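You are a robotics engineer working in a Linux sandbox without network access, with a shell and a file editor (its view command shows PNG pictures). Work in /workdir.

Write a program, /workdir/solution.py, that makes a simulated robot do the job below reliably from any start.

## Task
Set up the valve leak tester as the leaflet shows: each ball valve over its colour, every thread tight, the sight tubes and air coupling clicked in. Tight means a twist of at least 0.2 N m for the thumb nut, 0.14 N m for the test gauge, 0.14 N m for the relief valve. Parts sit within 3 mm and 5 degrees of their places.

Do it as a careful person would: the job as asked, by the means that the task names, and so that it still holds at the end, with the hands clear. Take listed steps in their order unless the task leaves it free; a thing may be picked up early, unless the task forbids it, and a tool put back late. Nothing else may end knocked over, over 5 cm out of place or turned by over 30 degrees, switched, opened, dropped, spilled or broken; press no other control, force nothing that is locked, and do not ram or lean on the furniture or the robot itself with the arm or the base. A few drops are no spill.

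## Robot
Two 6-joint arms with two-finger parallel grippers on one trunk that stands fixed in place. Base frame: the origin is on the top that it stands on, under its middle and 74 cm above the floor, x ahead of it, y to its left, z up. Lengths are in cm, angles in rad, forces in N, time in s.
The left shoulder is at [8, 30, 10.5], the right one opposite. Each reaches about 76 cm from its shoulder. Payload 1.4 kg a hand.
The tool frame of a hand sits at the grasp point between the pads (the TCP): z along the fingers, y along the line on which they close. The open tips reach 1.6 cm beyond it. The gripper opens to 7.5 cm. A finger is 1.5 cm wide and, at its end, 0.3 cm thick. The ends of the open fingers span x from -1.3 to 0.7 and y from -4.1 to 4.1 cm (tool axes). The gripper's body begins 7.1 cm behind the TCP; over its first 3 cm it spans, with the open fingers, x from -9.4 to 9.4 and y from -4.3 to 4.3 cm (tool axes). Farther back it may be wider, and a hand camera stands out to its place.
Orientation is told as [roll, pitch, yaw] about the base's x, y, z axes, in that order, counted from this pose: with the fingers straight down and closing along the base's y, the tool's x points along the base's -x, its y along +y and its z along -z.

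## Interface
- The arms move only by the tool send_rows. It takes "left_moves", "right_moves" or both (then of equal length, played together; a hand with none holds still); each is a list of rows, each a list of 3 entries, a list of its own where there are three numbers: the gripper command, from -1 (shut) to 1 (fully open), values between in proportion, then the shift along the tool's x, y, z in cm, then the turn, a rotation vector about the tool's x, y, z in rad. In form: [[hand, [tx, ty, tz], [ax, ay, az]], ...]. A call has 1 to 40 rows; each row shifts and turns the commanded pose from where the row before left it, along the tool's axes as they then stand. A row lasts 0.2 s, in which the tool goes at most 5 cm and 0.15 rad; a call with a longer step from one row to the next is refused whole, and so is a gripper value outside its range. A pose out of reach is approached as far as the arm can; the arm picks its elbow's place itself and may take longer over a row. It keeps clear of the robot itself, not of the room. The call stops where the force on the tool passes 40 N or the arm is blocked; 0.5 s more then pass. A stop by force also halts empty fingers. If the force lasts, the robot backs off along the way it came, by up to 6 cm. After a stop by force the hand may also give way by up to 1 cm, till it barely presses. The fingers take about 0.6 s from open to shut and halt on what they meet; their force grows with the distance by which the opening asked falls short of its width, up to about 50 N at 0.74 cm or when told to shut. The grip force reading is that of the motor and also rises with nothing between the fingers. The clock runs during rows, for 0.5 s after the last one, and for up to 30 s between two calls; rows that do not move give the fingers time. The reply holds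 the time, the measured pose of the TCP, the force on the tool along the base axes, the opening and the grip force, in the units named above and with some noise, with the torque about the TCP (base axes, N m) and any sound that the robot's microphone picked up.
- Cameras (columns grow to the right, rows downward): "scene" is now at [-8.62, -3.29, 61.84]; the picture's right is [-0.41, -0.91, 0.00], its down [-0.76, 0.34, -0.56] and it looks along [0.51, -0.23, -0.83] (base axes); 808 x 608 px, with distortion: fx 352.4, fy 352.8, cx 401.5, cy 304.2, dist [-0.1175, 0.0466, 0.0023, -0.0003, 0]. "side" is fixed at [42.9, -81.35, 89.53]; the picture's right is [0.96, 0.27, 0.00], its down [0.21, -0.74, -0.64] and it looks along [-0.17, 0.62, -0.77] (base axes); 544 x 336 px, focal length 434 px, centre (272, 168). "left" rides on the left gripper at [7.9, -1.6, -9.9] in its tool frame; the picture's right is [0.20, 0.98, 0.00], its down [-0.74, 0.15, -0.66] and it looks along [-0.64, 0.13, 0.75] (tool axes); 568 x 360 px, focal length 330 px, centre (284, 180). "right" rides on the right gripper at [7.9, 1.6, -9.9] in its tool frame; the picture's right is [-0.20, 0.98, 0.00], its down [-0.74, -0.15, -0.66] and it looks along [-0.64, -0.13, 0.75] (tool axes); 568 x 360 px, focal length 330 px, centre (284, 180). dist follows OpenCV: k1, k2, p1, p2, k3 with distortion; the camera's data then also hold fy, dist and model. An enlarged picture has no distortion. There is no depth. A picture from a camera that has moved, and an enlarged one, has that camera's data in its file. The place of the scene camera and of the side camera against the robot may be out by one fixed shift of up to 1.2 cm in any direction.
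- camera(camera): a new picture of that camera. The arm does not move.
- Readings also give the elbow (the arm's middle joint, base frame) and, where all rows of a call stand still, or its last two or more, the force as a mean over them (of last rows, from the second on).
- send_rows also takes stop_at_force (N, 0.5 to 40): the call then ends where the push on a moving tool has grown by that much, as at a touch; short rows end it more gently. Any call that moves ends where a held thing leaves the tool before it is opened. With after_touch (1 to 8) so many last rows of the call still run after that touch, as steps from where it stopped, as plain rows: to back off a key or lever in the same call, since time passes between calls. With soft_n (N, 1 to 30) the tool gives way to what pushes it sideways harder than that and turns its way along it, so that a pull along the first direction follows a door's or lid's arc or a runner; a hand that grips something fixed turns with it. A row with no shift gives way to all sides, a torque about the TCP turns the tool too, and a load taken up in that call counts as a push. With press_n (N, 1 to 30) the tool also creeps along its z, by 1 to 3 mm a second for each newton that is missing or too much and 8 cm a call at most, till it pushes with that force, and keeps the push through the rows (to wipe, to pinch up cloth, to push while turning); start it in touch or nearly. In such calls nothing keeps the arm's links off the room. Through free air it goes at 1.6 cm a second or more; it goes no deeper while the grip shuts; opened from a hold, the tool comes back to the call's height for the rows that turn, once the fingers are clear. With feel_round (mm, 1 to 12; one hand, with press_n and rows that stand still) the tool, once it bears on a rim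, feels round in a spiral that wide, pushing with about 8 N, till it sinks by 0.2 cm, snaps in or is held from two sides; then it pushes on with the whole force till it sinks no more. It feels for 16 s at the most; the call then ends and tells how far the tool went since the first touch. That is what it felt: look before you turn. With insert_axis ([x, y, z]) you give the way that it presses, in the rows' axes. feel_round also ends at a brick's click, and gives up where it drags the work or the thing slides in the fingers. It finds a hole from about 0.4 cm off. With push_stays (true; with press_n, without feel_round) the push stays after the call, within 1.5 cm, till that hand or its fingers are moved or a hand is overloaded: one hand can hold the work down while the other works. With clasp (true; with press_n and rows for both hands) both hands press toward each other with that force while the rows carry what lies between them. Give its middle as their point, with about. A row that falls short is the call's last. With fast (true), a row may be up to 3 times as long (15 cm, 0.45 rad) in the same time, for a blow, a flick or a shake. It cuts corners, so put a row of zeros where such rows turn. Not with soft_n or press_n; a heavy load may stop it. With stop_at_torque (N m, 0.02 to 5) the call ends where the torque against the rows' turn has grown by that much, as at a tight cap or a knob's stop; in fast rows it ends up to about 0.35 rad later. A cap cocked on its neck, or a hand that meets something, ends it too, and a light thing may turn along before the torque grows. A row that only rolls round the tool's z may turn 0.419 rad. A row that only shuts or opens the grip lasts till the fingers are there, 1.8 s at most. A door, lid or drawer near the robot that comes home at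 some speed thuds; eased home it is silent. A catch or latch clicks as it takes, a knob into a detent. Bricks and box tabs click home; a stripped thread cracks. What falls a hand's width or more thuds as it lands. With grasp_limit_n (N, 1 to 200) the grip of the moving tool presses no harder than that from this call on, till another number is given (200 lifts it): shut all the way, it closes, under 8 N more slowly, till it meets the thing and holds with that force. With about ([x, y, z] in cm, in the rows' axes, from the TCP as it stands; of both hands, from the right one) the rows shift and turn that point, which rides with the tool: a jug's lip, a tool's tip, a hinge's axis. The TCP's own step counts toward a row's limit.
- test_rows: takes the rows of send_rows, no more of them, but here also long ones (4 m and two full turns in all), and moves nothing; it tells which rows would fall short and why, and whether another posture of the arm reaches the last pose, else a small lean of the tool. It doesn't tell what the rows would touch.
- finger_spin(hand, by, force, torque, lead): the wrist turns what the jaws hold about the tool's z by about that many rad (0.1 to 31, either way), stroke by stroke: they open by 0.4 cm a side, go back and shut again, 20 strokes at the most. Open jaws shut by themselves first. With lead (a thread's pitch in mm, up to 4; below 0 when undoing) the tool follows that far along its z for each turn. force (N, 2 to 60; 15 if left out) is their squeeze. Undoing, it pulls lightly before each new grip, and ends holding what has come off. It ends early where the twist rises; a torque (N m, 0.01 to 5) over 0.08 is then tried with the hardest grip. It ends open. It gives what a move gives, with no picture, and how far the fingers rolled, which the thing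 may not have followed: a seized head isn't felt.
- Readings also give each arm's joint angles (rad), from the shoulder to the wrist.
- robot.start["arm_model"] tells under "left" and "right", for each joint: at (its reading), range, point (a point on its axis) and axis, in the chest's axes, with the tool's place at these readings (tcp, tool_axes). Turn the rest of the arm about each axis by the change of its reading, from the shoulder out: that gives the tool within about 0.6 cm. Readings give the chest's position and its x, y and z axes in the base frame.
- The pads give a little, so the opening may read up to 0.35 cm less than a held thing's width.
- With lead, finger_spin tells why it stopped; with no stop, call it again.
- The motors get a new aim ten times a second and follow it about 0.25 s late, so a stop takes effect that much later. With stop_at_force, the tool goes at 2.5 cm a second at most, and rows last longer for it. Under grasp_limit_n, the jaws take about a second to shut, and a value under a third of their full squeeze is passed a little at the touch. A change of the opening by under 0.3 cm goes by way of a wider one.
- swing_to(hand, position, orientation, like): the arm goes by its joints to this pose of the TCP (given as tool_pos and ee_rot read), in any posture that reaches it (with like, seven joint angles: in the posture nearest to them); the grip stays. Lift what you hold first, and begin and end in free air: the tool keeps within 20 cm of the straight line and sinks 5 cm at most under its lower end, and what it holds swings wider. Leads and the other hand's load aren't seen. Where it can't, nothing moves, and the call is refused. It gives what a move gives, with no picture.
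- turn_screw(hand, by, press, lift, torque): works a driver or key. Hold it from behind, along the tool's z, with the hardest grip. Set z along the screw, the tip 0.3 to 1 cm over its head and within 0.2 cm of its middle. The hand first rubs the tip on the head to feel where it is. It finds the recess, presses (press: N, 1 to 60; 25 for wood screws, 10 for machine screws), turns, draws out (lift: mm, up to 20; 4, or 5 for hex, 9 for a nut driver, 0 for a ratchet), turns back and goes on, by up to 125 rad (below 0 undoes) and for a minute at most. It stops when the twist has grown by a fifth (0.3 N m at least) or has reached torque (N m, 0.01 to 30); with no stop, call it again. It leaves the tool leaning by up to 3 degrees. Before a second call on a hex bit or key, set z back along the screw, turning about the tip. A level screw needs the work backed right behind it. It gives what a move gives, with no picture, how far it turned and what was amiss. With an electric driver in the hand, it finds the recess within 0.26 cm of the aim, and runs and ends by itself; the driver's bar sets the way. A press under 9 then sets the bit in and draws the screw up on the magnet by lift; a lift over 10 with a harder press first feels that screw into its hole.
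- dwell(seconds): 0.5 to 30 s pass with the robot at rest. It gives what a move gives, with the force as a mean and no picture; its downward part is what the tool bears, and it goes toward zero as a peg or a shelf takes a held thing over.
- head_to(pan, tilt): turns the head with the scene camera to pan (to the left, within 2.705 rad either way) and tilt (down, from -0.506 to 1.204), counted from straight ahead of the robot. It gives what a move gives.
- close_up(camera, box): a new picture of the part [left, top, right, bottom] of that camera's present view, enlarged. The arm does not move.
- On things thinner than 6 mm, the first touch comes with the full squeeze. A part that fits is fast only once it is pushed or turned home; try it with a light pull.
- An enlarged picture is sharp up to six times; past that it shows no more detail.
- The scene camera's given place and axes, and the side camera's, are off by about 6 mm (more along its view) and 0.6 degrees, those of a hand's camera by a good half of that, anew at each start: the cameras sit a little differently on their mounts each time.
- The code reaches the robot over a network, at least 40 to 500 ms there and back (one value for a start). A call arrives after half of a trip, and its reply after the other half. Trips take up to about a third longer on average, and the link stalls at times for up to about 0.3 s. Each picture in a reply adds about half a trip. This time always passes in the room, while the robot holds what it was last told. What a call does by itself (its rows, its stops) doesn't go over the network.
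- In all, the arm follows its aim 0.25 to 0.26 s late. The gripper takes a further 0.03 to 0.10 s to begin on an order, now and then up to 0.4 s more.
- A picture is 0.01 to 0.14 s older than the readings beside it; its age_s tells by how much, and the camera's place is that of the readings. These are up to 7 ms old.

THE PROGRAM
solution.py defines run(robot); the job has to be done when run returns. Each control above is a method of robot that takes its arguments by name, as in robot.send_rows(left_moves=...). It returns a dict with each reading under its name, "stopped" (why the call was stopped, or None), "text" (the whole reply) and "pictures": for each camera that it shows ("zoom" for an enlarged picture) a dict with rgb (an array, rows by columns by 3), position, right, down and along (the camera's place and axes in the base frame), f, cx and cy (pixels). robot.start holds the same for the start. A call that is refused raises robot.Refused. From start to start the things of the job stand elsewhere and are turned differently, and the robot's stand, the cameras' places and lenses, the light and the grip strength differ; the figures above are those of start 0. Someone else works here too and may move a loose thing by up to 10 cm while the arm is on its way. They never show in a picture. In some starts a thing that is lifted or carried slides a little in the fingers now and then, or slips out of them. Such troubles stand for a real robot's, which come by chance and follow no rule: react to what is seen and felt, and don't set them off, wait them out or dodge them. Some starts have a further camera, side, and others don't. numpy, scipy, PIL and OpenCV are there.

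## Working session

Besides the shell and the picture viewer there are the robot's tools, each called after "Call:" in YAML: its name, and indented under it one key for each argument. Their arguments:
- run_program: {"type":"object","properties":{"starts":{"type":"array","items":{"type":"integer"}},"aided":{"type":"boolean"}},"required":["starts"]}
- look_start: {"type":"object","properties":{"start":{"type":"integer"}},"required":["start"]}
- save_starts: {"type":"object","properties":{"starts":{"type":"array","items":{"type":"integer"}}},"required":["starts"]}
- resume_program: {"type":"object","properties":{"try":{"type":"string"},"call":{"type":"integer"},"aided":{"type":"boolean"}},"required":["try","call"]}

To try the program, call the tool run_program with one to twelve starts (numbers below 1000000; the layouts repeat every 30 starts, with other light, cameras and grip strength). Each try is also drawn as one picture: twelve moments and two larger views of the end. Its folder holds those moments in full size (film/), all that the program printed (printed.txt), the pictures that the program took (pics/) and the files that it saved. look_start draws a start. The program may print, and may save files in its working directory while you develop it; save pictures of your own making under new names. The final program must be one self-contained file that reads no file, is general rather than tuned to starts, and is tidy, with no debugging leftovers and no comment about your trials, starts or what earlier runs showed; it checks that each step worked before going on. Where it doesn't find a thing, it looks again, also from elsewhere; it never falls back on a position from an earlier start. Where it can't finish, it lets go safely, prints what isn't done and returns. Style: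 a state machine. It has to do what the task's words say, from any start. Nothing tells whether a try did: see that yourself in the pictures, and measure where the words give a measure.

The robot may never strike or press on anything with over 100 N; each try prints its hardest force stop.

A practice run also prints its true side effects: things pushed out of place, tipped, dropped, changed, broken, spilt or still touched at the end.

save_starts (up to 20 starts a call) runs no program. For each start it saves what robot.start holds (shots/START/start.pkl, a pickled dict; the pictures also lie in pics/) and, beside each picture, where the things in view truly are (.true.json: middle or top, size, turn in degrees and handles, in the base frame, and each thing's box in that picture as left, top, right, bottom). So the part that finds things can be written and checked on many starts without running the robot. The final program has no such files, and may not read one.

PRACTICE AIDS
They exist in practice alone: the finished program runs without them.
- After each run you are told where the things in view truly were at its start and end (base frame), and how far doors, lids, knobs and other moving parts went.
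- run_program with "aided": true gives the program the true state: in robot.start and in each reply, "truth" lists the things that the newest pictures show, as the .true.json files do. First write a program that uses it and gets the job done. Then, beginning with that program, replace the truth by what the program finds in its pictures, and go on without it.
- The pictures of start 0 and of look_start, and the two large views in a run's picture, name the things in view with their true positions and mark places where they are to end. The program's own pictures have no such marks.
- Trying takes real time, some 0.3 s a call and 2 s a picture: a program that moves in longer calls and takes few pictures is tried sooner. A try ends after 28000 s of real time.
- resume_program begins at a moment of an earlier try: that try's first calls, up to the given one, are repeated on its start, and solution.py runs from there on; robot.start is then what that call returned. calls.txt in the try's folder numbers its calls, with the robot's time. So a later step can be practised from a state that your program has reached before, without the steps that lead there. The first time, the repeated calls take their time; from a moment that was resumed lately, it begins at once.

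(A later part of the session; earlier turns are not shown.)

View /workdir/tmp/m.png

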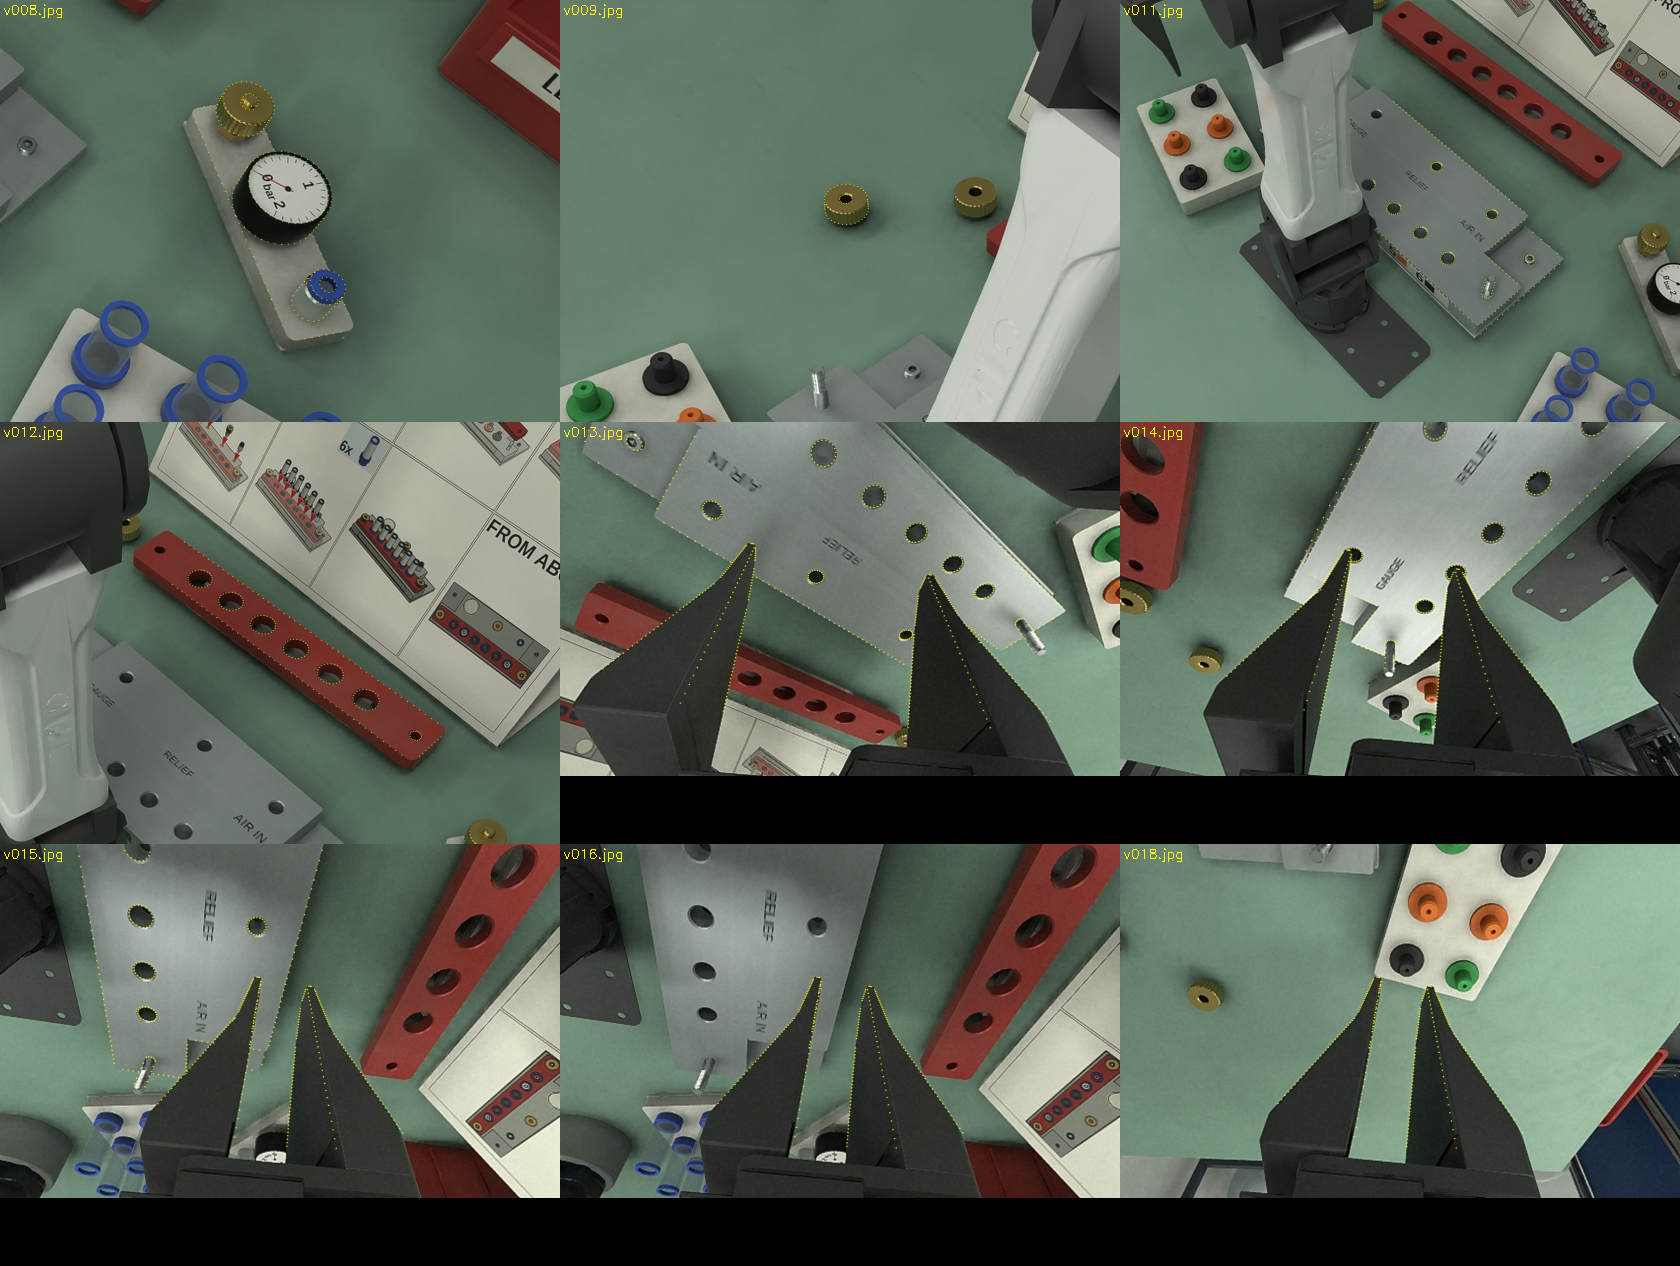

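```bash
cd /workdir && ls && wc -l src/*.py dev.py full.py && cat build.py && cat src/a_head.py src/b_shape.py
```

```text
base0.py
base1.py
build.py
cal1.py
cal2.py
col0.py
dev.py
dev_fit.py
dev_fit2.py
dev_models.py
exp1.py
exp2.py
exp3.py
exp4.py
exp_self.py
exp_spin.py
fin1.py
fin2.py
full.py
geo1.py
geo2.py
ins.py
kin0.py
lag0.py
lag1.py
lg.sh
misses.py
mock.py
mont.py
off.py
pics
runs
seats.py
seg.sh
shots
slides.py
solution.py
src
start0
t1.py
t2.py
t3.py
t4.py
t5.py
t6.py
t7.py
t8.py
t9.py
t_col.py
t_find.py
t_self.py
t_self2.py
tmp
truth.py
vis0.py
  159 src/a_head.py
  116 src/b_shape.py
  129 src/c_models.py
  127 src/d_view.py
  315 src/e_world.py
  219 src/f_arm.py
  338 src/g_job.py
  390 src/h_job.py
   73 dev.py
   27 full.py
 1893 total
import glob,sys
parts=sorted(glob.glob('/workdir/src/[a-y]_*.py'))
code=''.join(open(p).read() for p in parts)
if __name__=='__main__':
    extra=''.join('\n\n'+open(f).read() for f in sys.argv[1:])
    open('/workdir/solution.py','w').write(code+extra); print(len((code+extra).splitlines()),'lines')
"""Sets up the valve leak tester: valves, clamp plate, thumb nuts, fittings, sight tubes.

Lengths are in cm, angles in rad, forces in N.  Every thing has a small edge and colour
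model.  A Kalman filter fits these models to the pictures and, along with the places of
the things, learns how far the arm and its camera are from what the motors read.
"""
from dataclasses import dataclass
from itertools import product

import cv2
import numpy as np
from scipy.optimize import linear_sum_assignment
from scipy.spatial import ConvexHull
from scipy.spatial.transform import Rotation

PI = np.pi
UP = np.array([0., 0., 1.])
FINGERS_DOWN = np.diag([-1., 1., -1.])


# ---------------------------------------------------------------- frames

def rot(vector):
    return cv2.Rodrigues(np.asarray(vector, float))[0]


def rot_x(angle):
    return rot([angle, 0, 0])


def rot_y(angle):
    return rot([0, angle, 0])


def rot_z(angle):
    return rot([0, 0, angle])


def turn_of(matrix):
    return Rotation.from_matrix(matrix).as_rotvec()


def frame(place=(0, 0, 0), axes=np.eye(3)):
    pose = np.eye(4)
    pose[:3, :3], pose[:3, 3] = axes, place
    return pose


def inverse(pose):
    return frame(-pose[:3, :3].T @ pose[:3, 3], pose[:3, :3].T)


def apply(pose, points):
    return np.asarray(points, float) @ pose[:3, :3].T + pose[:3, 3]


def shifted(pose, step):
    return frame(pose[:3, 3] + step, pose[:3, :3])


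def norm(vector):
    return np.linalg.norm(vector, axis=-1)


def unit(vector):
    return vector / (norm(vector)[..., None] + 1e-12)


def lean_of(pose):
    """Angle between the z axis of a pose and the vertical."""
    return np.arccos(np.clip(pose[2, 2], -1, 1))


# ---------------------------------------------------------------- kinematics

class Kinematics:
    """Joints: yaw, shoulder, elbow, wrist pitch, wrist yaw, roll; alike for both arms."""
    LOW = np.array([-2.58, -1.535, 0.30, -1.535, 0.035, -2.059])
    HIGH = np.array([2.58, 2.059, 3.054, 1.535, 3.106, 2.059])
    WRIST_TO_TCP = np.array([-4.4, 0, -16.63])
    GIVE = 1 / np.array([8000, 8000, 8000, 1000, 1000, 1000])
    LINK_MASSES = (1.3, 1.0, 0.45, 0.4, 0.7)

    def __init__(self, hand):
        self.side = 1. if hand == 'left' else -1.
        self.base = np.array([6, 30 * self.side, 10.5])

    def from_reading(self, angles):
        q = np.array(angles, float)[[0, 1, 3, 4, 5, 6]]
        q[0] *= -self.side
        q[4] = self.side * (q[4] - PI / 2) + PI / 2
        q[5] *= self.side
        return q

    def chain(self, q):
        """The tool's pose, and a point and the axis of each joint."""
        column = rot_z(q[0])
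        shoulder = self.base + column @ [2, 0, 0]
        upper = column @ rot_y(q[1])
        elbow = shoulder + upper @ [0, 0, 26.4]
        fore = upper @ rot_y(q[2] - PI / 2)
        pitch = elbow + fore @ [24.5, 0, 6.0]
        link = fore @ rot_y(q[3] - PI / 2)
        wrist = pitch + link @ [0, 0, -7.4]
        hand = link @ rot_x(q[4] - PI / 2) @ rot_z(q[5])
        tool = frame(wrist + hand @ self.WRIST_TO_TCP, hand @ FINGERS_DOWN)
        points = np.array([self.base, shoulder, elbow, pitch, wrist, wrist])
        axes = np.array([UP, column[:, 1], column[:, 1], column[:, 1], link[:, 0], hand[:, 2]])
        return tool, points, axes

    def forward(self, q):
        return self.chain(q)[0]

    def solve(self, tool):
        """Joint angles for a pose; the elbow falls below its range if the pose is too far."""
        hand = tool[:3, :3] @ FINGERS_DOWN
        wrist = tool[:3, 3] - hand @ self.WRIST_TO_TCP - self.base
        yaw = np.arctan2(wrist[1], wrist[0])
        local = rot_z(-yaw) @ hand
        pitch = np.arctan2(local[0, 2], local[2, 2])
        out = np.hypot(wrist[0], wrist[1]) - 2 + 7.4 * np.sin(pitch)
        high = wrist[2] + 7.4 * np.cos(pitch)
        upper, fore = 26.4, np.hypot(24.5, 6)
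        bend = np.arccos(np.clip((out ** 2 + high ** 2 - upper ** 2 - fore ** 2) / (2 * upper * fore), -1, 1))
        shoulder = np.arctan2(out, high) - np.arctan2(fore * np.sin(bend), upper + fore * np.cos(bend))
        elbow = bend + np.arctan2(6, 24.5)
        return np.array([yaw, shoulder, elbow, pitch + PI - shoulder - elbow,
                         PI / 2 - np.arcsin(np.clip(local[1, 2], -1, 1)), np.arctan2(local[1, 0], local[1, 1])])

    def margin(self, q):
        return min((q - self.LOW).min(), (self.HIGH - q).min())

    def weight_torques(self, q):
        tool, points, axes = self.chain(q)
        centres = [(points[1] + points[2]) / 2, (points[2] + points[3]) / 2, points[3], points[4],
                   apply(tool, [-3, 0, -9])]
        torques = np.zeros(6)
        for link, (mass, centre) in enumerate(zip(self.LINK_MASSES, centres)):
            lever = (np.cross(centre - points, -0.098 * mass * UP) * axes).sum(1)
            torques[:link + 2] += lever[:link + 2]
        return torques

    def yielding(self, q, force, point):
        """How far the soft joints give way to an upward force on a point of the tool."""
        tool, points, axes = self.chain(q)
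        return self.GIVE * force * np.cross(axes, apply(tool, point) - points)[:, 2]

    def bearing(self, place):
        return np.arctan2(place[1] - self.base[1], place[0] - self.base[0])

    def distance(self, place):
        return norm(np.asarray(place)[:2] - self.base[:2])

    def around(self, bearing, distance, height):
        return np.array([self.base[0] + distance * np.cos(bearing), self.base[1] + distance * np.sin(bearing), height])

    def pose(self, place, yaw=0., tilt=0.):
        """Fingers down, turned by yaw from the outward direction and tipped about the closing line."""
        return frame(place, rot_z(self.bearing(place) + yaw) @ rot_y(-tilt) @ FINGERS_DOWN)


# ---------------------------------------------------------------- models of the things

MAT, GREY, BLACK, ORANGE, GREEN, BLUE, RED, BRASS, ANY_VALVE = range(9)
VALVE_COLOURS = {BLACK: 'black', ORANGE: 'orange', GREEN: 'green'}


def ring(radius, height, centre=(0, 0), count=24):
    angle = (np.arange(count) + .5) * 2 * PI / count
    outward = np.c_[np.cos(angle), np.sin(angle), np.zeros(count)]
    return outward * radius + [*centre, height], outward


class Shape:
    """Edges, coloured spots and solids of one rigid thing, in its own frame."""

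    def __init__(self):
        self.edges = np.zeros((0, 9))     # point, direction, side from which it shows
        self.spots = np.zeros((0, 7))     # point, side from which it shows, colour
        self.walls = []                   # cylinders whose outline shows: x, y, radius, bottom, top
        self.drums = []                   # cylinders that hide what lies behind
        self.bumps = np.zeros((0, 3))     # points that the gripper has to keep away from
        self.blocks = []                  # convex solids, as planes

    def add_edges(self, points, direction, side=(0, 0, 0)):
        self.edges = np.vstack([self.edges, np.hstack(np.broadcast_arrays(points, direction, side))])
        self.bumps = np.vstack([self.bumps, points[::2]])

    def add_spots(self, points, colour, side=UP):
        points, side = np.broadcast_arrays(np.atleast_2d(points), side)
        self.spots = np.vstack([self.spots, np.c_[points, side, np.full(len(points), colour)]])

    def line(self, start, end, count, trim=.4):
        start, end = np.array(start, float), np.array(end, float)
        along = trim + (np.arange(count) + .5) / count * (norm(end - start) - 2 * trim)
        self.add_edges(start + along[:, None] * unit(end - start), unit(end - start))

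    def outline(self, corners, height, counts, trim=.4):
        for start, end, count in zip(corners, corners[1:] + corners[:1], counts):
            self.line([*start, height], [*end, height], count, trim)

    def circle(self, radius, height, centre=(0, 0), count=20, facing=0):
        points, outward = ring(radius, height, centre, count)
        self.add_edges(points, np.cross(UP, outward), outward * facing)

    def solid(self, corners):
        planes = np.unique(np.round(ConvexHull(corners).equations, 5), axis=0)
        self.blocks.append(planes + [0, 0, 0, .03])

    def box(self, xs, ys, zs):
        self.solid([(x, y, z) for x in xs for y in ys for z in zs])

    def slab(self, half_length, half_width, bottom, top, counts, trim):
        corners = [(-half_length, -half_width), (half_length, -half_width),
                   (half_length, half_width), (-half_length, half_width)]
        self.outline(corners, top, counts * 2, trim)
        self.box((-half_length, half_length), (-half_width, half_width), (bottom, top))

    def drum(self, radius, bottom, top, colour=None, centre=(0, 0), count=24, solid=True, rims=(1, 0)):
        """A cylinder; of each rim the near half (1), far half (-1), all (0) or nothing (None) shows."""
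        self.walls.append((*centre, radius, bottom, top))
        self.bumps = np.vstack([self.bumps] + [ring(radius, height, centre, 10)[0] for height in np.arange(top, bottom, -1)])
        if solid:
            self.drums.append((*centre, radius - .03, bottom + .02, top - .02))
        for height, facing in zip((bottom, top), rims):
            if facing is not None:
                self.circle(radius, height, centre, count, facing)
        if colour is not None:
            points, outward = ring(radius, (bottom + top) / 2, centre, 12)
            self.add_spots(points, colour, outward)

    def face(self, radius, height, colour, centre=(0, 0), count=10):
        self.add_spots(ring(radius, height, centre, count)[0], colour)

    def edges_from(self, eye):
        """All edges as seen from a point, with the outlines of the cylinders."""
        edges = [self.edges]
        for x, y, radius, bottom, top in self.walls:
            to_eye = eye[:2] - [x, y]
            spread = np.arccos(min(1., radius / (norm(to_eye) + 1e-9)))
            count = 1 if top - bottom < .55 else 5
            heights = bottom + (np.arange(count) + 1) / (count + 1) * (top - bottom)
            for angle in np.arctan2(to_eye[1], to_eye[0]) + np.array([-spread, spread]):
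                edges.append([[x + radius * np.cos(angle), y + radius * np.sin(angle), z, 0, 0, 1, 0, 0, 0]
                              for z in heights])
        return np.vstack(edges)

    def hides(self, eye, points):
        """Which of the points lie behind this shape, seen from the eye."""
        rays = points - eye + 1e-9
        hidden = np.zeros(len(points), bool)
        for planes in self.blocks:
            slope = rays @ planes[:, :3].T
            reach = -(planes[:, :3] @ eye + planes[:, 3]) / slope
            hidden |= np.where(slope < 0, reach, 0).max(1).clip(0) < np.where(slope > 0, reach, 1).min(1).clip(None, 1)
        for x, y, radius, bottom, top in self.drums:
            offset, square = eye[:2] - [x, y], (rays[:, :2] ** 2).sum(1)
            middle = -(rays[:, :2] @ offset) / square
            half = np.sqrt((middle ** 2 - (offset @ offset - radius ** 2) / square).clip(0))
            levels = (np.array([[bottom], [top]]) - eye[2]) / rays[:, 2]
            hidden |= np.maximum(middle - half, levels.min(0)).clip(0) < np.minimum(middle + half, levels.max(0)).clip(None, 1)
        return hidden


class Balls(Shape):
    """A part of the robot, as far as it hides things: rows of x, y, z and radius."""

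    def __init__(self, balls):
        super().__init__()
        self.balls = balls

    def hides(self, eye, points):
        rays, centres = points - eye, self.balls[:, :3] - eye
        shares = (rays @ centres.T / (rays ** 2).sum(1)[:, None]).clip(0, 1)
        return (norm(shares[..., None] * rays[:, None] - centres) < self.balls[:, 3]).any(1)
```

```bash
cd /workdir && cat src/c_models.py src/d_view.py
```

```text
BLOCK_TOP = 2.8
HOLES = [3.6 * (i - 2.5) for i in range(6)]
STUDS = (-13.8, 13.8)
PORTS = {'gauge': (-7.8, 6.4), 'relief valve': (1.0, 6.4), 'coupling': (8.4, 6.4)}
FLANGE = 0.3
PLATE_THICKNESS = 1.2


def manifold_shape():
    """Origin: on the top face, amid the six holes; x towards the air port, y towards the ports."""
    shape = Shape()
    shape.outline([(-15.45, -2.82), (15.45, -2.82), (15.45, 2.82), (10.83, 2.82), (10.83, 8.87),
                   (-10.83, 8.87), (-10.83, 2.82), (-15.45, 2.82)], 0, (60, 12, 9, 12, 44, 12, 9, 12))
    shape.outline([(-15.63, -2.97), (15.63, -2.97), (15.63, 9.03), (-15.63, 9.03)], -2.07, (0, 16, 30, 16))
    shape.box((-15.45, 15.45), (-2.82, 2.82), (-BLOCK_TOP, 0))
    shape.box((-10.83, 10.83), (0, 8.87), (-BLOCK_TOP, 0))
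    for x in HOLES:
        shape.circle(.64, 0, (x, 0))
    for port in PORTS.values():
        shape.circle(.52, 0, port)
    for x in STUDS:
        shape.drum(.385, 0, 3.0, centre=(x, 0), count=12, rims=(1, None))
        shape.circle(.4, -1.77, (np.sign(x) * 13.46, 6.5), 12)
    shape.add_spots([(x, y, 0) for x in np.linspace(-14.5, 14.5, 9) for y in (-2, 2)], GREY)
    shape.add_spots([(x, y, 0) for x in np.linspace(-10, 10, 7) for y in (4.5, 8)], GREY)
    shape.add_spots([(x, y, -2) for x in (-14.7, 14.7) for y in (5, 8.3)], GREY)
    return shape


def plate_shape():
    """Origin: in the middle of the underside."""
    shape = Shape()
    shape.slab(15.2, 2.2, 0, PLATE_THICKNESS, (50, 8), .7)
    for x in HOLES:
        shape.circle(1.025, PLATE_THICKNESS, (x, 0), 24)
    for x in STUDS:
        shape.circle(.43, PLATE_THICKNESS, (x, 0), 16)
    shape.add_spots([(x, y, PLATE_THICKNESS) for x in np.linspace(-14.4, 14.4, 9) for y in (-1.5, 1.5)], RED)
    return shape


def tray_shape(half_length, half_width, height, pockets):
    """Origin: in the middle of the top face."""
    shape = Shape()
    shape.slab(half_length, half_width, -height, 0, (26, int(4 * half_width)), .6)
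    spots = np.array([(x, y, 0) for x in np.linspace(-1, 1, 7) * (half_length - .45)
                      for y in np.linspace(-1, 1, 5 if half_width > 3 else 2) * (half_width - .4)])
    shape.add_spots([spot for spot in spots if norm(np.array(pockets) - spot[:2]).min() > 1.7], GREY)
    return shape


def valve_shape(colour):
    """The turned parts have their origin on the axis, at the shoulder on which they sit."""
    shape = Shape()
    shape.drum(.58, -1.7, 0, rims=(None, None))
    shape.drum(1.325, 0, .24, count=28, rims=(1, -1))
    shape.drum(.645, .24, 1.58, colour, count=16, rims=(1, None))
    shape.circle(.55, 1.67, count=16, facing=-1)
    shape.circle(.16, 1.67, count=8)
    shape.face(1., .24, colour)
    shape.face(.38, 1.67, colour, count=4)
    return shape


def nut_shape():
    shape = Shape()
    shape.drum(1.4, .63, 1.5, count=32, rims=(1, None))
    shape.circle(1.38, 1.5, count=32, facing=-1)
    shape.circle(.41, 1.5, count=16)
    shape.face(.88, 1.5, BRASS, count=12)
    return shape


def gauge_shape():
    shape = Shape()
    shape.drum(2.09, .85, 2.8, BLACK, count=40, rims=(1, None))
    shape.circle(2.06, 2.8, count=40, facing=-1)
    shape.circle(1.9, 2.8, count=40)
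    shape.face(1.1, 2.8, GREY)
    return shape


def relief_shape():
    shape = Shape()
    shape.drums.append((0, 0, .7, 0, 1.6))
    shape.drum(1.28, 1.57, 2.7, count=32)
    shape.drum(.385, 2.7, 3.02, count=12)
    shape.face(.85, 2.7, BRASS, count=12)
    return shape


def coupling_shape():
    shape = Shape()
    shape.drum(.85, 0, 2.07, count=20)
    shape.drum(.8, 2.12, 2.43, count=20, rims=(None, 0))
    shape.circle(.385, 2.43, count=12)
    shape.face(.58, 2.43, BLUE)
    return shape


def tube_shape():
    shape = Shape()
    shape.drum(1.275, 0, .85, BLUE, count=28, rims=(1, -1))
    shape.drum(1.03, 4.98, 5.28, count=28, solid=False, rims=(1, -1))
    shape.circle(.78, 5.28, count=24, facing=1)
    shape.circle(.78, 4.98, count=24, facing=-1)
    shape.face(.9, 5.2, BLUE, count=12)
    shape.bumps = np.vstack([shape.bumps] + [ring(1., height, count=10)[0] for height in (2, 3, 4)])
    return shape


def finger_shape(side):
    """In tool axes, y counted from the finger's inner face."""
    def corners(*points):
        return np.array(points) * [1, side, 1]
    tip_out, knee, heel, root = corners((.56, .3, 1.78), (.6, .76, -.92), (.66, 2.47, -5.14), (.66, 2.47, -5.9))
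    tip_in, tip_far, slant, back = corners((.56, 0, 1.78), (-.46, 0, 1.78), (-1.7, .02, .5), (-4.81, .22, -3))
    far_out = corners((-.46, .2, 1.78), (-1.7, .4, .5), (-4.81, 1, -3))
    middle_in, root_in = corners((.59, .12, -.92), (.66, .34, -5.9))
    shape = Shape()
    for start, end, count in ((tip_out, knee, 20), (knee, heel, 30), (tip_in, tip_far, 6), (tip_far, slant, 12),
                              (slant, back, 30), (tip_in, root_in, 28)):
        shape.line(start, end, count, .15)
    shape.line(tip_out, tip_in, 3, .07)
    shape.solid([tip_out, knee, middle_in, tip_in, tip_far, slant, *far_out[:2]])
    shape.solid([knee, middle_in, heel, root, root_in, slant, back, *far_out[1:]])
    return shape


# ---------------------------------------------------------------- pictures

def log_colour(rgb):
    """Per pixel: red against green, blue against green, and the brightest channel, as logarithms."""
    level = np.log(rgb.astype(np.float32) + 6)
    return np.dstack([level[..., 0] - level[..., 1], level[..., 2] - level[..., 1], level.max(2)])


def mat_colour(rgb):
    """The colour of the green bench mat, which serves as this camera's white balance."""
    colours = log_colour(cv2.blur(rgb, (5, 5)))[::3, ::3].reshape(-1, 3)
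    greenness = -(colours[:, 0] + colours[:, 1]) / 2
    colours = colours[(greenness > .11) & (greenness < .32) & (colours[:, 2] > 4)]
    if len(colours) < 1500:
        return None
    centre = np.median(colours, 0)
    for _ in range(4):
        spread = norm((colours - centre)[:, :2])
        centre = np.median(colours[spread <= np.percentile(spread, 60)], 0)
    return centre


def ramp(value, zero, one):
    return np.clip((value - zero) / (one - zero), 0, 1)


class View:
    """One picture, freed of distortion, with its colour and edge maps."""

    def __init__(self, picture, mat, eye):
        rgb = picture['rgb']
        self.eye, self.mat = eye, mat
        self.focal = picture['f']
        self.centre = np.array([picture['cx'] - .5, picture['cy'] - .5])
        if picture.get('dist') is not None:
            ideal = np.array([[self.focal, 0, self.centre[0]], [0, self.focal, self.centre[1]], [0, 0, 1]])
            lens = ideal.copy()
            lens[1, 1] = picture.get('fy', self.focal)
            rgb = cv2.undistort(rgb, lens, np.array(picture['dist'], float), None, ideal)
        self.rgb = rgb
        self.size = np.array(rgb.shape[1::-1])
        self.smooth = cv2.GaussianBlur(np.sqrt(rgb.astype(np.float32) / 255), (0, 0), .7)
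        self.colours = self.classify()
        self.edge_maps = None

    @staticmethod
    def given_pose(picture):
        left, _, right = np.linalg.svd(np.array([picture['right'], picture['down'], picture['along']], float).T)
        return frame(picture['position'], left @ right)

    def classify(self):
        red, blue, light = np.moveaxis(log_colour(cv2.GaussianBlur(self.rgb, (0, 0), .8)) - self.mat, 2, 0)
        red, blue = red - .2, blue - .08
        green, tint = -(red + blue) / 2, np.hypot(red, blue)
        maps = {MAT: ramp(np.hypot(red + .2, blue + .08), .16, .08) * ramp(light, -1.2, -.9),
                GREY: ramp(green, .1, .06) * ramp(tint, .3, .2) * ramp(light, -.75, -.5),
                BLACK: ramp(light, -.6, -.85) * ramp(tint, .4, .3),
                ORANGE: ramp(red, .25, .4) * ramp(blue, -.25, -.4),
                GREEN: ramp(green, .28, .42) * ramp(red, -.25, -.4),
                BLUE: ramp(blue, .15, .35) * ramp(red, .15, 0),
                RED: ramp(red, .35, .6) * ramp(blue, -.45, -.3),
                BRASS: ramp(blue, -.18, -.33) * ramp(red, -.2, -.08) * ramp(red, .45, .3)}
        maps[ANY_VALVE] = np.max([maps[colour] for colour in VALVE_COLOURS], 0)
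        return np.array([maps[colour] for colour in sorted(maps)], np.float32)

    def pixels(self, points):
        """Pixels of points that are given in the camera's frame."""
        return points[..., :2] / np.maximum(points[..., 2:], 1e-3) * self.focal + self.centre

    def project(self, points):
        return self.pixels(apply(inverse(self.eye.pose()), points))

    def contains(self, pixels, border=4):
        return ((pixels > border) & (pixels < self.size - 1 - border)).all(-1)

    def colour_at(self, pixels, colours):
        column, row = pixels.round().astype(int).T
        return self.colours[colours, row, column]

    def nearest_edges(self, pixels, normals, spread):
        """For each pixel the offset along its normal to a nearby edge, and a weight of trust."""
        reach = int(np.ceil(2.5 * spread))
        steps = np.arange(-2 * reach - 2, 2 * reach + 3) * .5
        along = normals[:, ::-1] * [1, -1]
        profile = 0
        for aside in (-1, 0, 1):
            at = (pixels[:, None] + aside * along[:, None] + steps[:, None] * normals[:, None]).astype(np.float32)
            profile = profile + cv2.remap(self.smooth, at[..., 0], at[..., 1], cv2.INTER_LINEAR,
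                                          borderMode=cv2.BORDER_REPLICATE) / 3
        slope = profile[:, 2:] - profile[:, :-2]
        strength = np.sqrt(slope.mean(2) ** 2 + 4 * slope.var(2))
        before, here, after = strength[:, :-2], strength[:, 1:-1], strength[:, 2:]
        peak = (here >= before) & (here > after)
        offsets = steps[2:-2] + .25 * peak * (before - after) / np.minimum(before - 2 * here + after, -1e-9)
        weights = peak * here ** 2 / (here ** 2 + .015 ** 2) * np.exp(-.5 * (offsets / spread) ** 2)
        best = np.arange(len(pixels)), weights.argmax(1)
        return offsets[best], weights[best]

    def edge_map(self, direction):
        """How strongly each pixel lies on an edge whose normal has one of eight directions."""
        if self.edge_maps is None:
            dx, dy = (cv2.Sobel(self.smooth, cv2.CV_32F, *order) / 8 for order in ((1, 0), (0, 1)))
            xx, xy, yy = (dx * dx).mean(2), (dx * dy).mean(2), (dy * dy).mean(2)
            self.edge_maps = []
            for angle in np.arange(8) * PI / 8:
                cos, sin = float(np.cos(angle)), float(np.sin(angle))
                across = (cos * cos * xx + 2 * cos * sin * xy + sin * sin * yy).clip(0)
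                edge = (np.sqrt(across) - np.sqrt((xx + yy - across).clip(0))).clip(0)
                self.edge_maps.append(cv2.GaussianBlur(edge / (edge + .01), (0, 0), 1.3))
        return self.edge_maps[direction]

    def best_shift(self, pixels, normals, spots, colours, reach):
        """The shift in the picture at which the given edges and coloured spots match best."""
        def summed(layers, indices, places):
            total = np.zeros((2 * reach + 1,) * 2, np.float32)
            inside = self.contains(places, 0)
            for index in np.unique(indices[inside]):
                layer = np.pad(layers(index), reach)
                for x, y in places[inside & (indices == index)].round().astype(int):
                    total += layer[y:y + 2 * reach + 1, x:x + 2 * reach + 1]
            return total / max(len(places), 1)
        directions = np.round(np.arctan2(normals[:, 1], normals[:, 0]) / PI * 8).astype(int) % 8
        score = summed(self.edge_map, directions, pixels) + .4 * summed(self.colours.__getitem__, colours, spots)
        row, column = np.unravel_index(score.argmax(), score.shape)
        return np.array([column - reach, row - reach]), score.max()
```

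```bash
cd /workdir && cat src/e_world.py
```

```text
# ---------------------------------------------------------------- the filter

FIXED = (0, 0, 0, 0, 0, 0)
ROUGHLY_PLACED = (1., 1., .02, .002, .002, .1)
SEATED = (.03, .03, .02, .01, .01, 0)


class Node:
    """A thing or camera whose pose in its parent's frame is estimated."""

    def __init__(self, world, name, parent, local, doubt, shape=None):
        self.world, self.name, self.shape = world, name, shape
        self.slots = world.new_slots(6)
        self.put(parent, local, doubt)
        world.nodes.append(self)

    def put(self, parent, local, doubt):
        self.parent, self.local = parent, local
        self.world.forget(self.slots, doubt)

    def move_to(self, parent, pose, doubt):
        """Hangs the node on another parent; the pose is given in the base frame."""
        self.put(parent, inverse(parent.pose()) @ pose if parent else pose, doubt)

    def loosen(self, doubt):
        self.world.covariance[self.slots, self.slots] += np.square(doubt)

    def stepped(self):
        step = self.world.step[self.slots]
        return frame(self.local[:3, 3] + step[:3], rot(step[3:]) @ self.local[:3, :3])

    def commit(self):
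        self.local = self.stepped()

    def pose(self):
        return self.parent.pose() @ self.stepped() if self.parent else self.stepped()

    def place(self):
        return self.pose()[:3, 3]

    def family(self):
        return [self] + [member for node in self.world.nodes if node.parent is self for member in node.family()]

    def add_slopes(self, slopes, points, directions):
        """Adds how far points on this node go along the directions for a step of each unknown."""
        axes = self.parent.pose()[:3, :3] if self.parent else np.eye(3)
        slopes[:, self.slots] += np.c_[directions @ axes, np.cross(points - self.place(), directions) @ axes]
        if self.parent:
            self.parent.add_slopes(slopes, points, directions)


class Tool:
    """The true pose of the tool: the joint readings plus offset, sag, play and a passing error."""
    OFFSET = np.full(6, .035)
    SAG = np.array([0, .012, .008, .008, .008, 0])
    PLAY = np.array([.004, .002, .002, .002, .004, .004])
    PASSING = np.array([.002, .002, .002, .003, .003, .004])
    name, shape, parent = 'tool', None, None

    def __init__(self, world, kinematics, joints):
        self.world, self.kinematics = world, kinematics
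        self.slots = world.new_slots(24)
        world.forget(self.slots, np.r_[self.OFFSET, self.SAG, self.PLAY, self.PASSING])
        self.errors = np.zeros((4, 6))
        self.joints, self.sides, self.cache = joints, np.zeros(6), (None, None)
        world.nodes.append(self)

    def factors(self, joints, sides):
        sag = self.kinematics.weight_torques(joints) / [1, 5, 5, 2, 1, 1] - [0, 1.2, 1, 0, 0, 0]
        return np.array([np.ones(6), sag, sides, np.ones(6)])

    def set_joints(self, joints, sides):
        self.kept(np.exp(-np.abs(joints - self.joints).max() / .5 - np.abs(sides - self.sides) / 4))
        self.joints, self.sides, self.cache = joints, sides.copy(), (None, None)

    def kept(self, share):
        """Keeps a share of the passing error and makes room for a new one."""
        slots, covariance = self.slots[18:], self.world.covariance
        self.errors[3] *= share
        covariance[slots] *= np.reshape(share, (-1, 1))
        covariance[:, slots] *= share
        covariance[slots, slots] += (1 - np.square(share)) * self.PASSING ** 2
        self.cache = (None, None)

    def state(self):
        errors = self.errors + self.world.step[self.slots].reshape(4, 6)
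        if self.cache[0] != errors.tobytes():
            factors = self.factors(self.joints, self.sides)
            self.cache = errors.tobytes(), (*self.kinematics.chain(self.joints + (errors * factors).sum(0)), factors)
        return self.cache[1]

    def pose(self):
        return self.state()[0]

    def commit(self):
        self.errors += self.world.step[self.slots].reshape(4, 6)

    def joints_for(self, pose, sides):
        """The readings at which the tool truly has this pose."""
        true = self.kinematics.solve(pose)
        return true - (self.errors * self.factors(true, sides)).sum(0)

    def add_slopes(self, slopes, points, directions):
        _, origins, axes, factors = self.state()
        per_joint = (np.cross(points[:, None] - origins, directions[:, None]) * axes).sum(2)
        slopes[:, self.slots] += (per_joint[:, None] * factors).reshape(-1, 24)


def unhidden(screens, eye, points):
    shown = np.ones(len(points), bool)
    for shape, to_shape in screens:
        if shown.any():
            shown[shown] = ~shape.hides(apply(to_shape, eye), apply(to_shape, points[shown]))
    return shown


class Sight:
    """The edges and spots of one thing that a view should show."""

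    def __init__(self, view, thing, screens):
        self.view, self.thing = view, thing
        pose, camera = thing.pose(), view.eye.pose()
        eye = apply(inverse(pose), camera[:3, 3])
        edges, spots = thing.shape.edges_from(eye), thing.shape.spots
        points, sides = np.vstack([edges[:, :3], spots[:, :3]]), np.vstack([edges[:, 6:], spots[:, 3:6]])
        placed = apply(pose, points)
        seen = apply(inverse(camera), placed)
        pixels = view.pixels(seen)
        facing = ((eye - points) * sides).sum(1) >= 0
        shown = facing & (seen[:, 2] > 3) & view.contains(pixels)
        if view.eye.parent:
            shown &= seen[:, 1] < .4 * seen[:, 2]
        shown[shown] = unhidden(screens, camera[:3, 3], placed[shown])
        self.share = shown.sum() / facing.sum()
        self.edges, self.spots = edges[shown[:len(edges)]], spots[shown[len(edges):]]

    def edge_pixels(self):
        pose = self.thing.pose()
        pixels = self.view.project(apply(pose, self.edges[:, :3]))
        ahead = self.view.project(apply(pose, self.edges[:, :3] + .01 * self.edges[:, 3:6]))
        return pixels, unit(ahead - pixels)[:, ::-1] * [-1, 1]

    def spot_pixels(self):
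        return self.view.project(apply(self.thing.pose(), self.spots[:, :3])), self.spots[:, 6].astype(int)

    def slopes(self, local_points, normals):
        """How far the pixels of these points go along the normals for a step of each unknown."""
        points, camera = apply(self.thing.pose(), local_points), self.view.eye.pose()
        seen = apply(inverse(camera), points)
        directions = np.c_[np.broadcast_to(normals, (len(seen), 2)), -(normals * seen[:, :2]).sum(1) / seen[:, 2]]
        directions = directions * self.view.focal / seen[:, 2:] @ camera[:3, :3].T
        slopes = np.zeros((len(points), len(self.thing.world.step)))
        self.thing.add_slopes(slopes, points, directions)
        self.view.eye.add_slopes(slopes, points, -directions)
        return slopes

    def edge_match(self):
        return self.view.nearest_edges(*self.edge_pixels(), 1.2)[1] if len(self.edges) else np.zeros(0)

    def colour_match(self):
        return self.view.colour_at(*self.spot_pixels())


class World:
    """All estimated poses with their joint covariance."""

    def __init__(self):
        self.nodes, self.covariance, self.step = [], np.zeros((0, 0)), np.zeros(0)
        self.random = np.random.default_rng(0)

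    def new_slots(self, count):
        self.covariance, self.step = np.pad(self.covariance, (0, count)), np.pad(self.step, (0, count))
        return np.arange(len(self.step) - count, len(self.step))

    def forget(self, slots, doubt):
        self.covariance[slots], self.covariance[:, slots] = 0, 0
        self.covariance[slots, slots] = np.square(doubt)

    def screens(self, eye):
        """All that may hide something from a camera; the forearm is behind the hand's camera."""
        return [(node.shape, inverse(node.pose())) for node in self.nodes
                if node.shape and not (eye.parent and node.name == 'forearm')]

    def sights(self, view, things):
        screens = self.screens(view.eye)
        return [Sight(view, thing, screens) for thing in things if thing.shape]

    def rate(self, view, things):
        """How well edges and colours match as things stand, and how many edge points show."""
        sights = self.sights(view, things)
        edges = np.concatenate([sight.edge_match() for sight in sights])
        colours = np.concatenate([sight.colour_match() for sight in sights])
        return edges.mean() if len(edges) else 0., colours.mean() if len(colours) > 2 else 1., len(edges)

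    def solve(self, slopes, offsets, weights):
        """The most likely step for these offsets; returns the covariance that goes with it."""
        used = np.flatnonzero(np.abs(slopes).max(0) > 1e-6)
        part, spread = slopes[:, used], self.covariance[:, used]
        information = part.T @ (part * weights[:, None])
        gain = spread @ np.linalg.inv(np.eye(len(used)) + information @ spread[used])
        self.step = gain @ (part.T @ (weights * (offsets + part @ self.step[used])))
        covariance = self.covariance - gain @ information @ spread.T
        return (covariance + covariance.T) / 2

    def guesses(self, view, sights):
        """Steps that bring the things near their match, from a search as wide as the doubt."""
        edges = [sight.edge_pixels() for sight in sights]
        spots = [sight.spot_pixels() for sight in sights]
        pixels, normals = (np.concatenate(parts) for parts in zip(*edges))
        spot_pixels, colours = (np.concatenate(parts) for parts in zip(*spots))
        slopes = np.array([np.vstack([sight.slopes(getattr(sight, kind)[:, :3], axis)
                                      for kind in ('edges', 'spots') for sight in sights]) for axis in np.eye(2)])
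        values, vectors = np.linalg.eigh(self.covariance)
        samples = (vectors * np.sqrt(values.clip(0))) @ self.random.normal(size=(len(values), 40))
        moves = (slopes @ samples).T
        warps = moves - moves.mean(1, keepdims=True)
        reach = int(np.clip(3 * moves.mean(1).std(0).max() + 5, 6, 90))
        count = int(np.clip(2 * warps.var(), 1, 40))
        warps[0] = 0
        found = []
        for warp in warps[:count]:
            shift, score = view.best_shift(pixels + warp[:len(pixels)], normals, spot_pixels + warp[len(pixels):],
                                           colours, reach)
            found.append((score, (warp + shift).T.ravel()))
        steps = []
        for _, offsets in sorted(found, key=lambda pair: -pair[0])[:1 + count // 10]:
            self.step = np.zeros_like(self.step)
            self.solve(slopes.reshape(len(offsets), -1), offsets, np.full(len(offsets), 5 / len(offsets)))
            steps.append(self.step)
        return steps

    def refine(self, view, things):
        covariance = self.covariance
        for spreads in ((3, 2.2, 1.6), (1.3, 1.1, 1.)):
            sights = [sight for sight in self.sights(view, things) if len(sight.edges)]
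            for spread in spreads if sights else ():
                edges = [sight.edge_pixels() for sight in sights]
                slopes = np.vstack([sight.slopes(sight.edges[:, :3], edge[1]) for sight, edge in zip(sights, edges)])
                offsets, weights = view.nearest_edges(*(np.concatenate(parts) for parts in zip(*edges)), spread)
                covariance = self.solve(slopes, offsets, weights / spread ** 2 / (1 + len(weights) / 150))
        return covariance

    def fit(self, view, things, least=.55, keep=True, anew=False):
        """Fits the things to the view; returns the match, or 0 and changes nothing if it is poor.

        With anew, the first thing's former place was only a guess from this view, and counts for nothing.
        """
        sights = self.sights(view, things)
        if sum(len(sight.edges) for sight in sights) < 25:
            return 0.
        best = (0., None, None)
        for step in self.guesses(view, sights):
            self.step = step
            covariance = self.refine(view, things)
            edges, colours, count = self.rate(view, things)
            if count >= 25 and colours > .5 and edges > max(least, best[0]):
                best = (edges, self.step, covariance)
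        if best[0] and keep:
            _, self.step, covariance = best
            if anew:
                things[0].loosen((20, 20, 0, 0, 0, 0))
                covariance = self.refine(view, things)
            self.covariance = covariance
            for node in self.nodes:
                node.commit()
        self.step = np.zeros_like(self.step)
        return best[0]


def search(view, thing, centre, radius, cell=.4, turns=72):
    """Slides and turns a thing's colours over the bench; returns the best scores with their poses."""
    pose, members = thing.pose(), thing.family()
    groups = []
    for member in members:
        spots = member.shape.spots[member.shape.spots[:, 5] > .5]
        points = apply(inverse(pose) @ member.pose(), spots[:, :3]) + pose[2, 3] * UP
        groups.append((int(spots[0, 6]), points, 1 if member is thing else 1.5 / (len(members) - 1)))
    low, high = groups[0][1].min(0) - 2.2, groups[0][1].max(0) + 2.2
    rim = [(x, y, (low[2] + high[2]) / 4) for i, x in enumerate(np.linspace(low[0], high[0], 8))
           for j, y in enumerate(np.linspace(low[1], high[1], 4)) if i in (0, 7) or j in (0, 3)]
    groups.append((MAT, np.array(rim), 1))
    inner = int(radius / cell)
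    border = int(max(norm(group[1][:, :2]).max() for group in groups) / cell) + 2
    ticks = np.arange(-inner - border, inner + border + 1) * cell
    grid = np.dstack(np.meshgrid(ticks + centre[0], ticks + centre[1], indexing='ij'))
    layers = {}

    def layer(colour, height):
        if (colour, height) not in layers:
            pixels = view.project(np.dstack([grid, np.full(grid.shape[:2], height)])).astype(np.float32)
            flat = cv2.remap(view.colours[colour], pixels[..., 0], pixels[..., 1], cv2.INTER_LINEAR)
            layers[colour, height] = cv2.GaussianBlur(flat, (0, 0), .6)
        return layers[colour, height]

    size = 2 * inner + 1
    scores, yaws = np.zeros((size, size), np.float32), np.zeros((size, size))
    for yaw in np.arange(turns) * 2 * PI / turns:
        score = np.ones_like(scores)
        for colour, points, weight in groups:
            total = np.zeros_like(scores)
            for x, y, z in points @ rot_z(yaw).T:
                row, column = border + round(x / cell), border + round(y / cell)
                total += layer(colour, round(z * 2) / 2)[row:row + size, column:column + size]
            score *= (total / len(points)) ** weight
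        yaws[score > scores] = yaw
        scores = np.maximum(scores, score)
    found = []
    for _ in range(4):
        row, column = np.unravel_index(scores.argmax(), scores.shape)
        found.append((scores[row, column] ** (1 / sum(group[2] for group in groups)),
                      frame([*grid[row + border, column + border], pose[2, 3]], rot_z(yaws[row, column]))))
        cv2.circle(scores, (int(column), int(row)), int(2.6 / cell), 0, -1)
    return found
```

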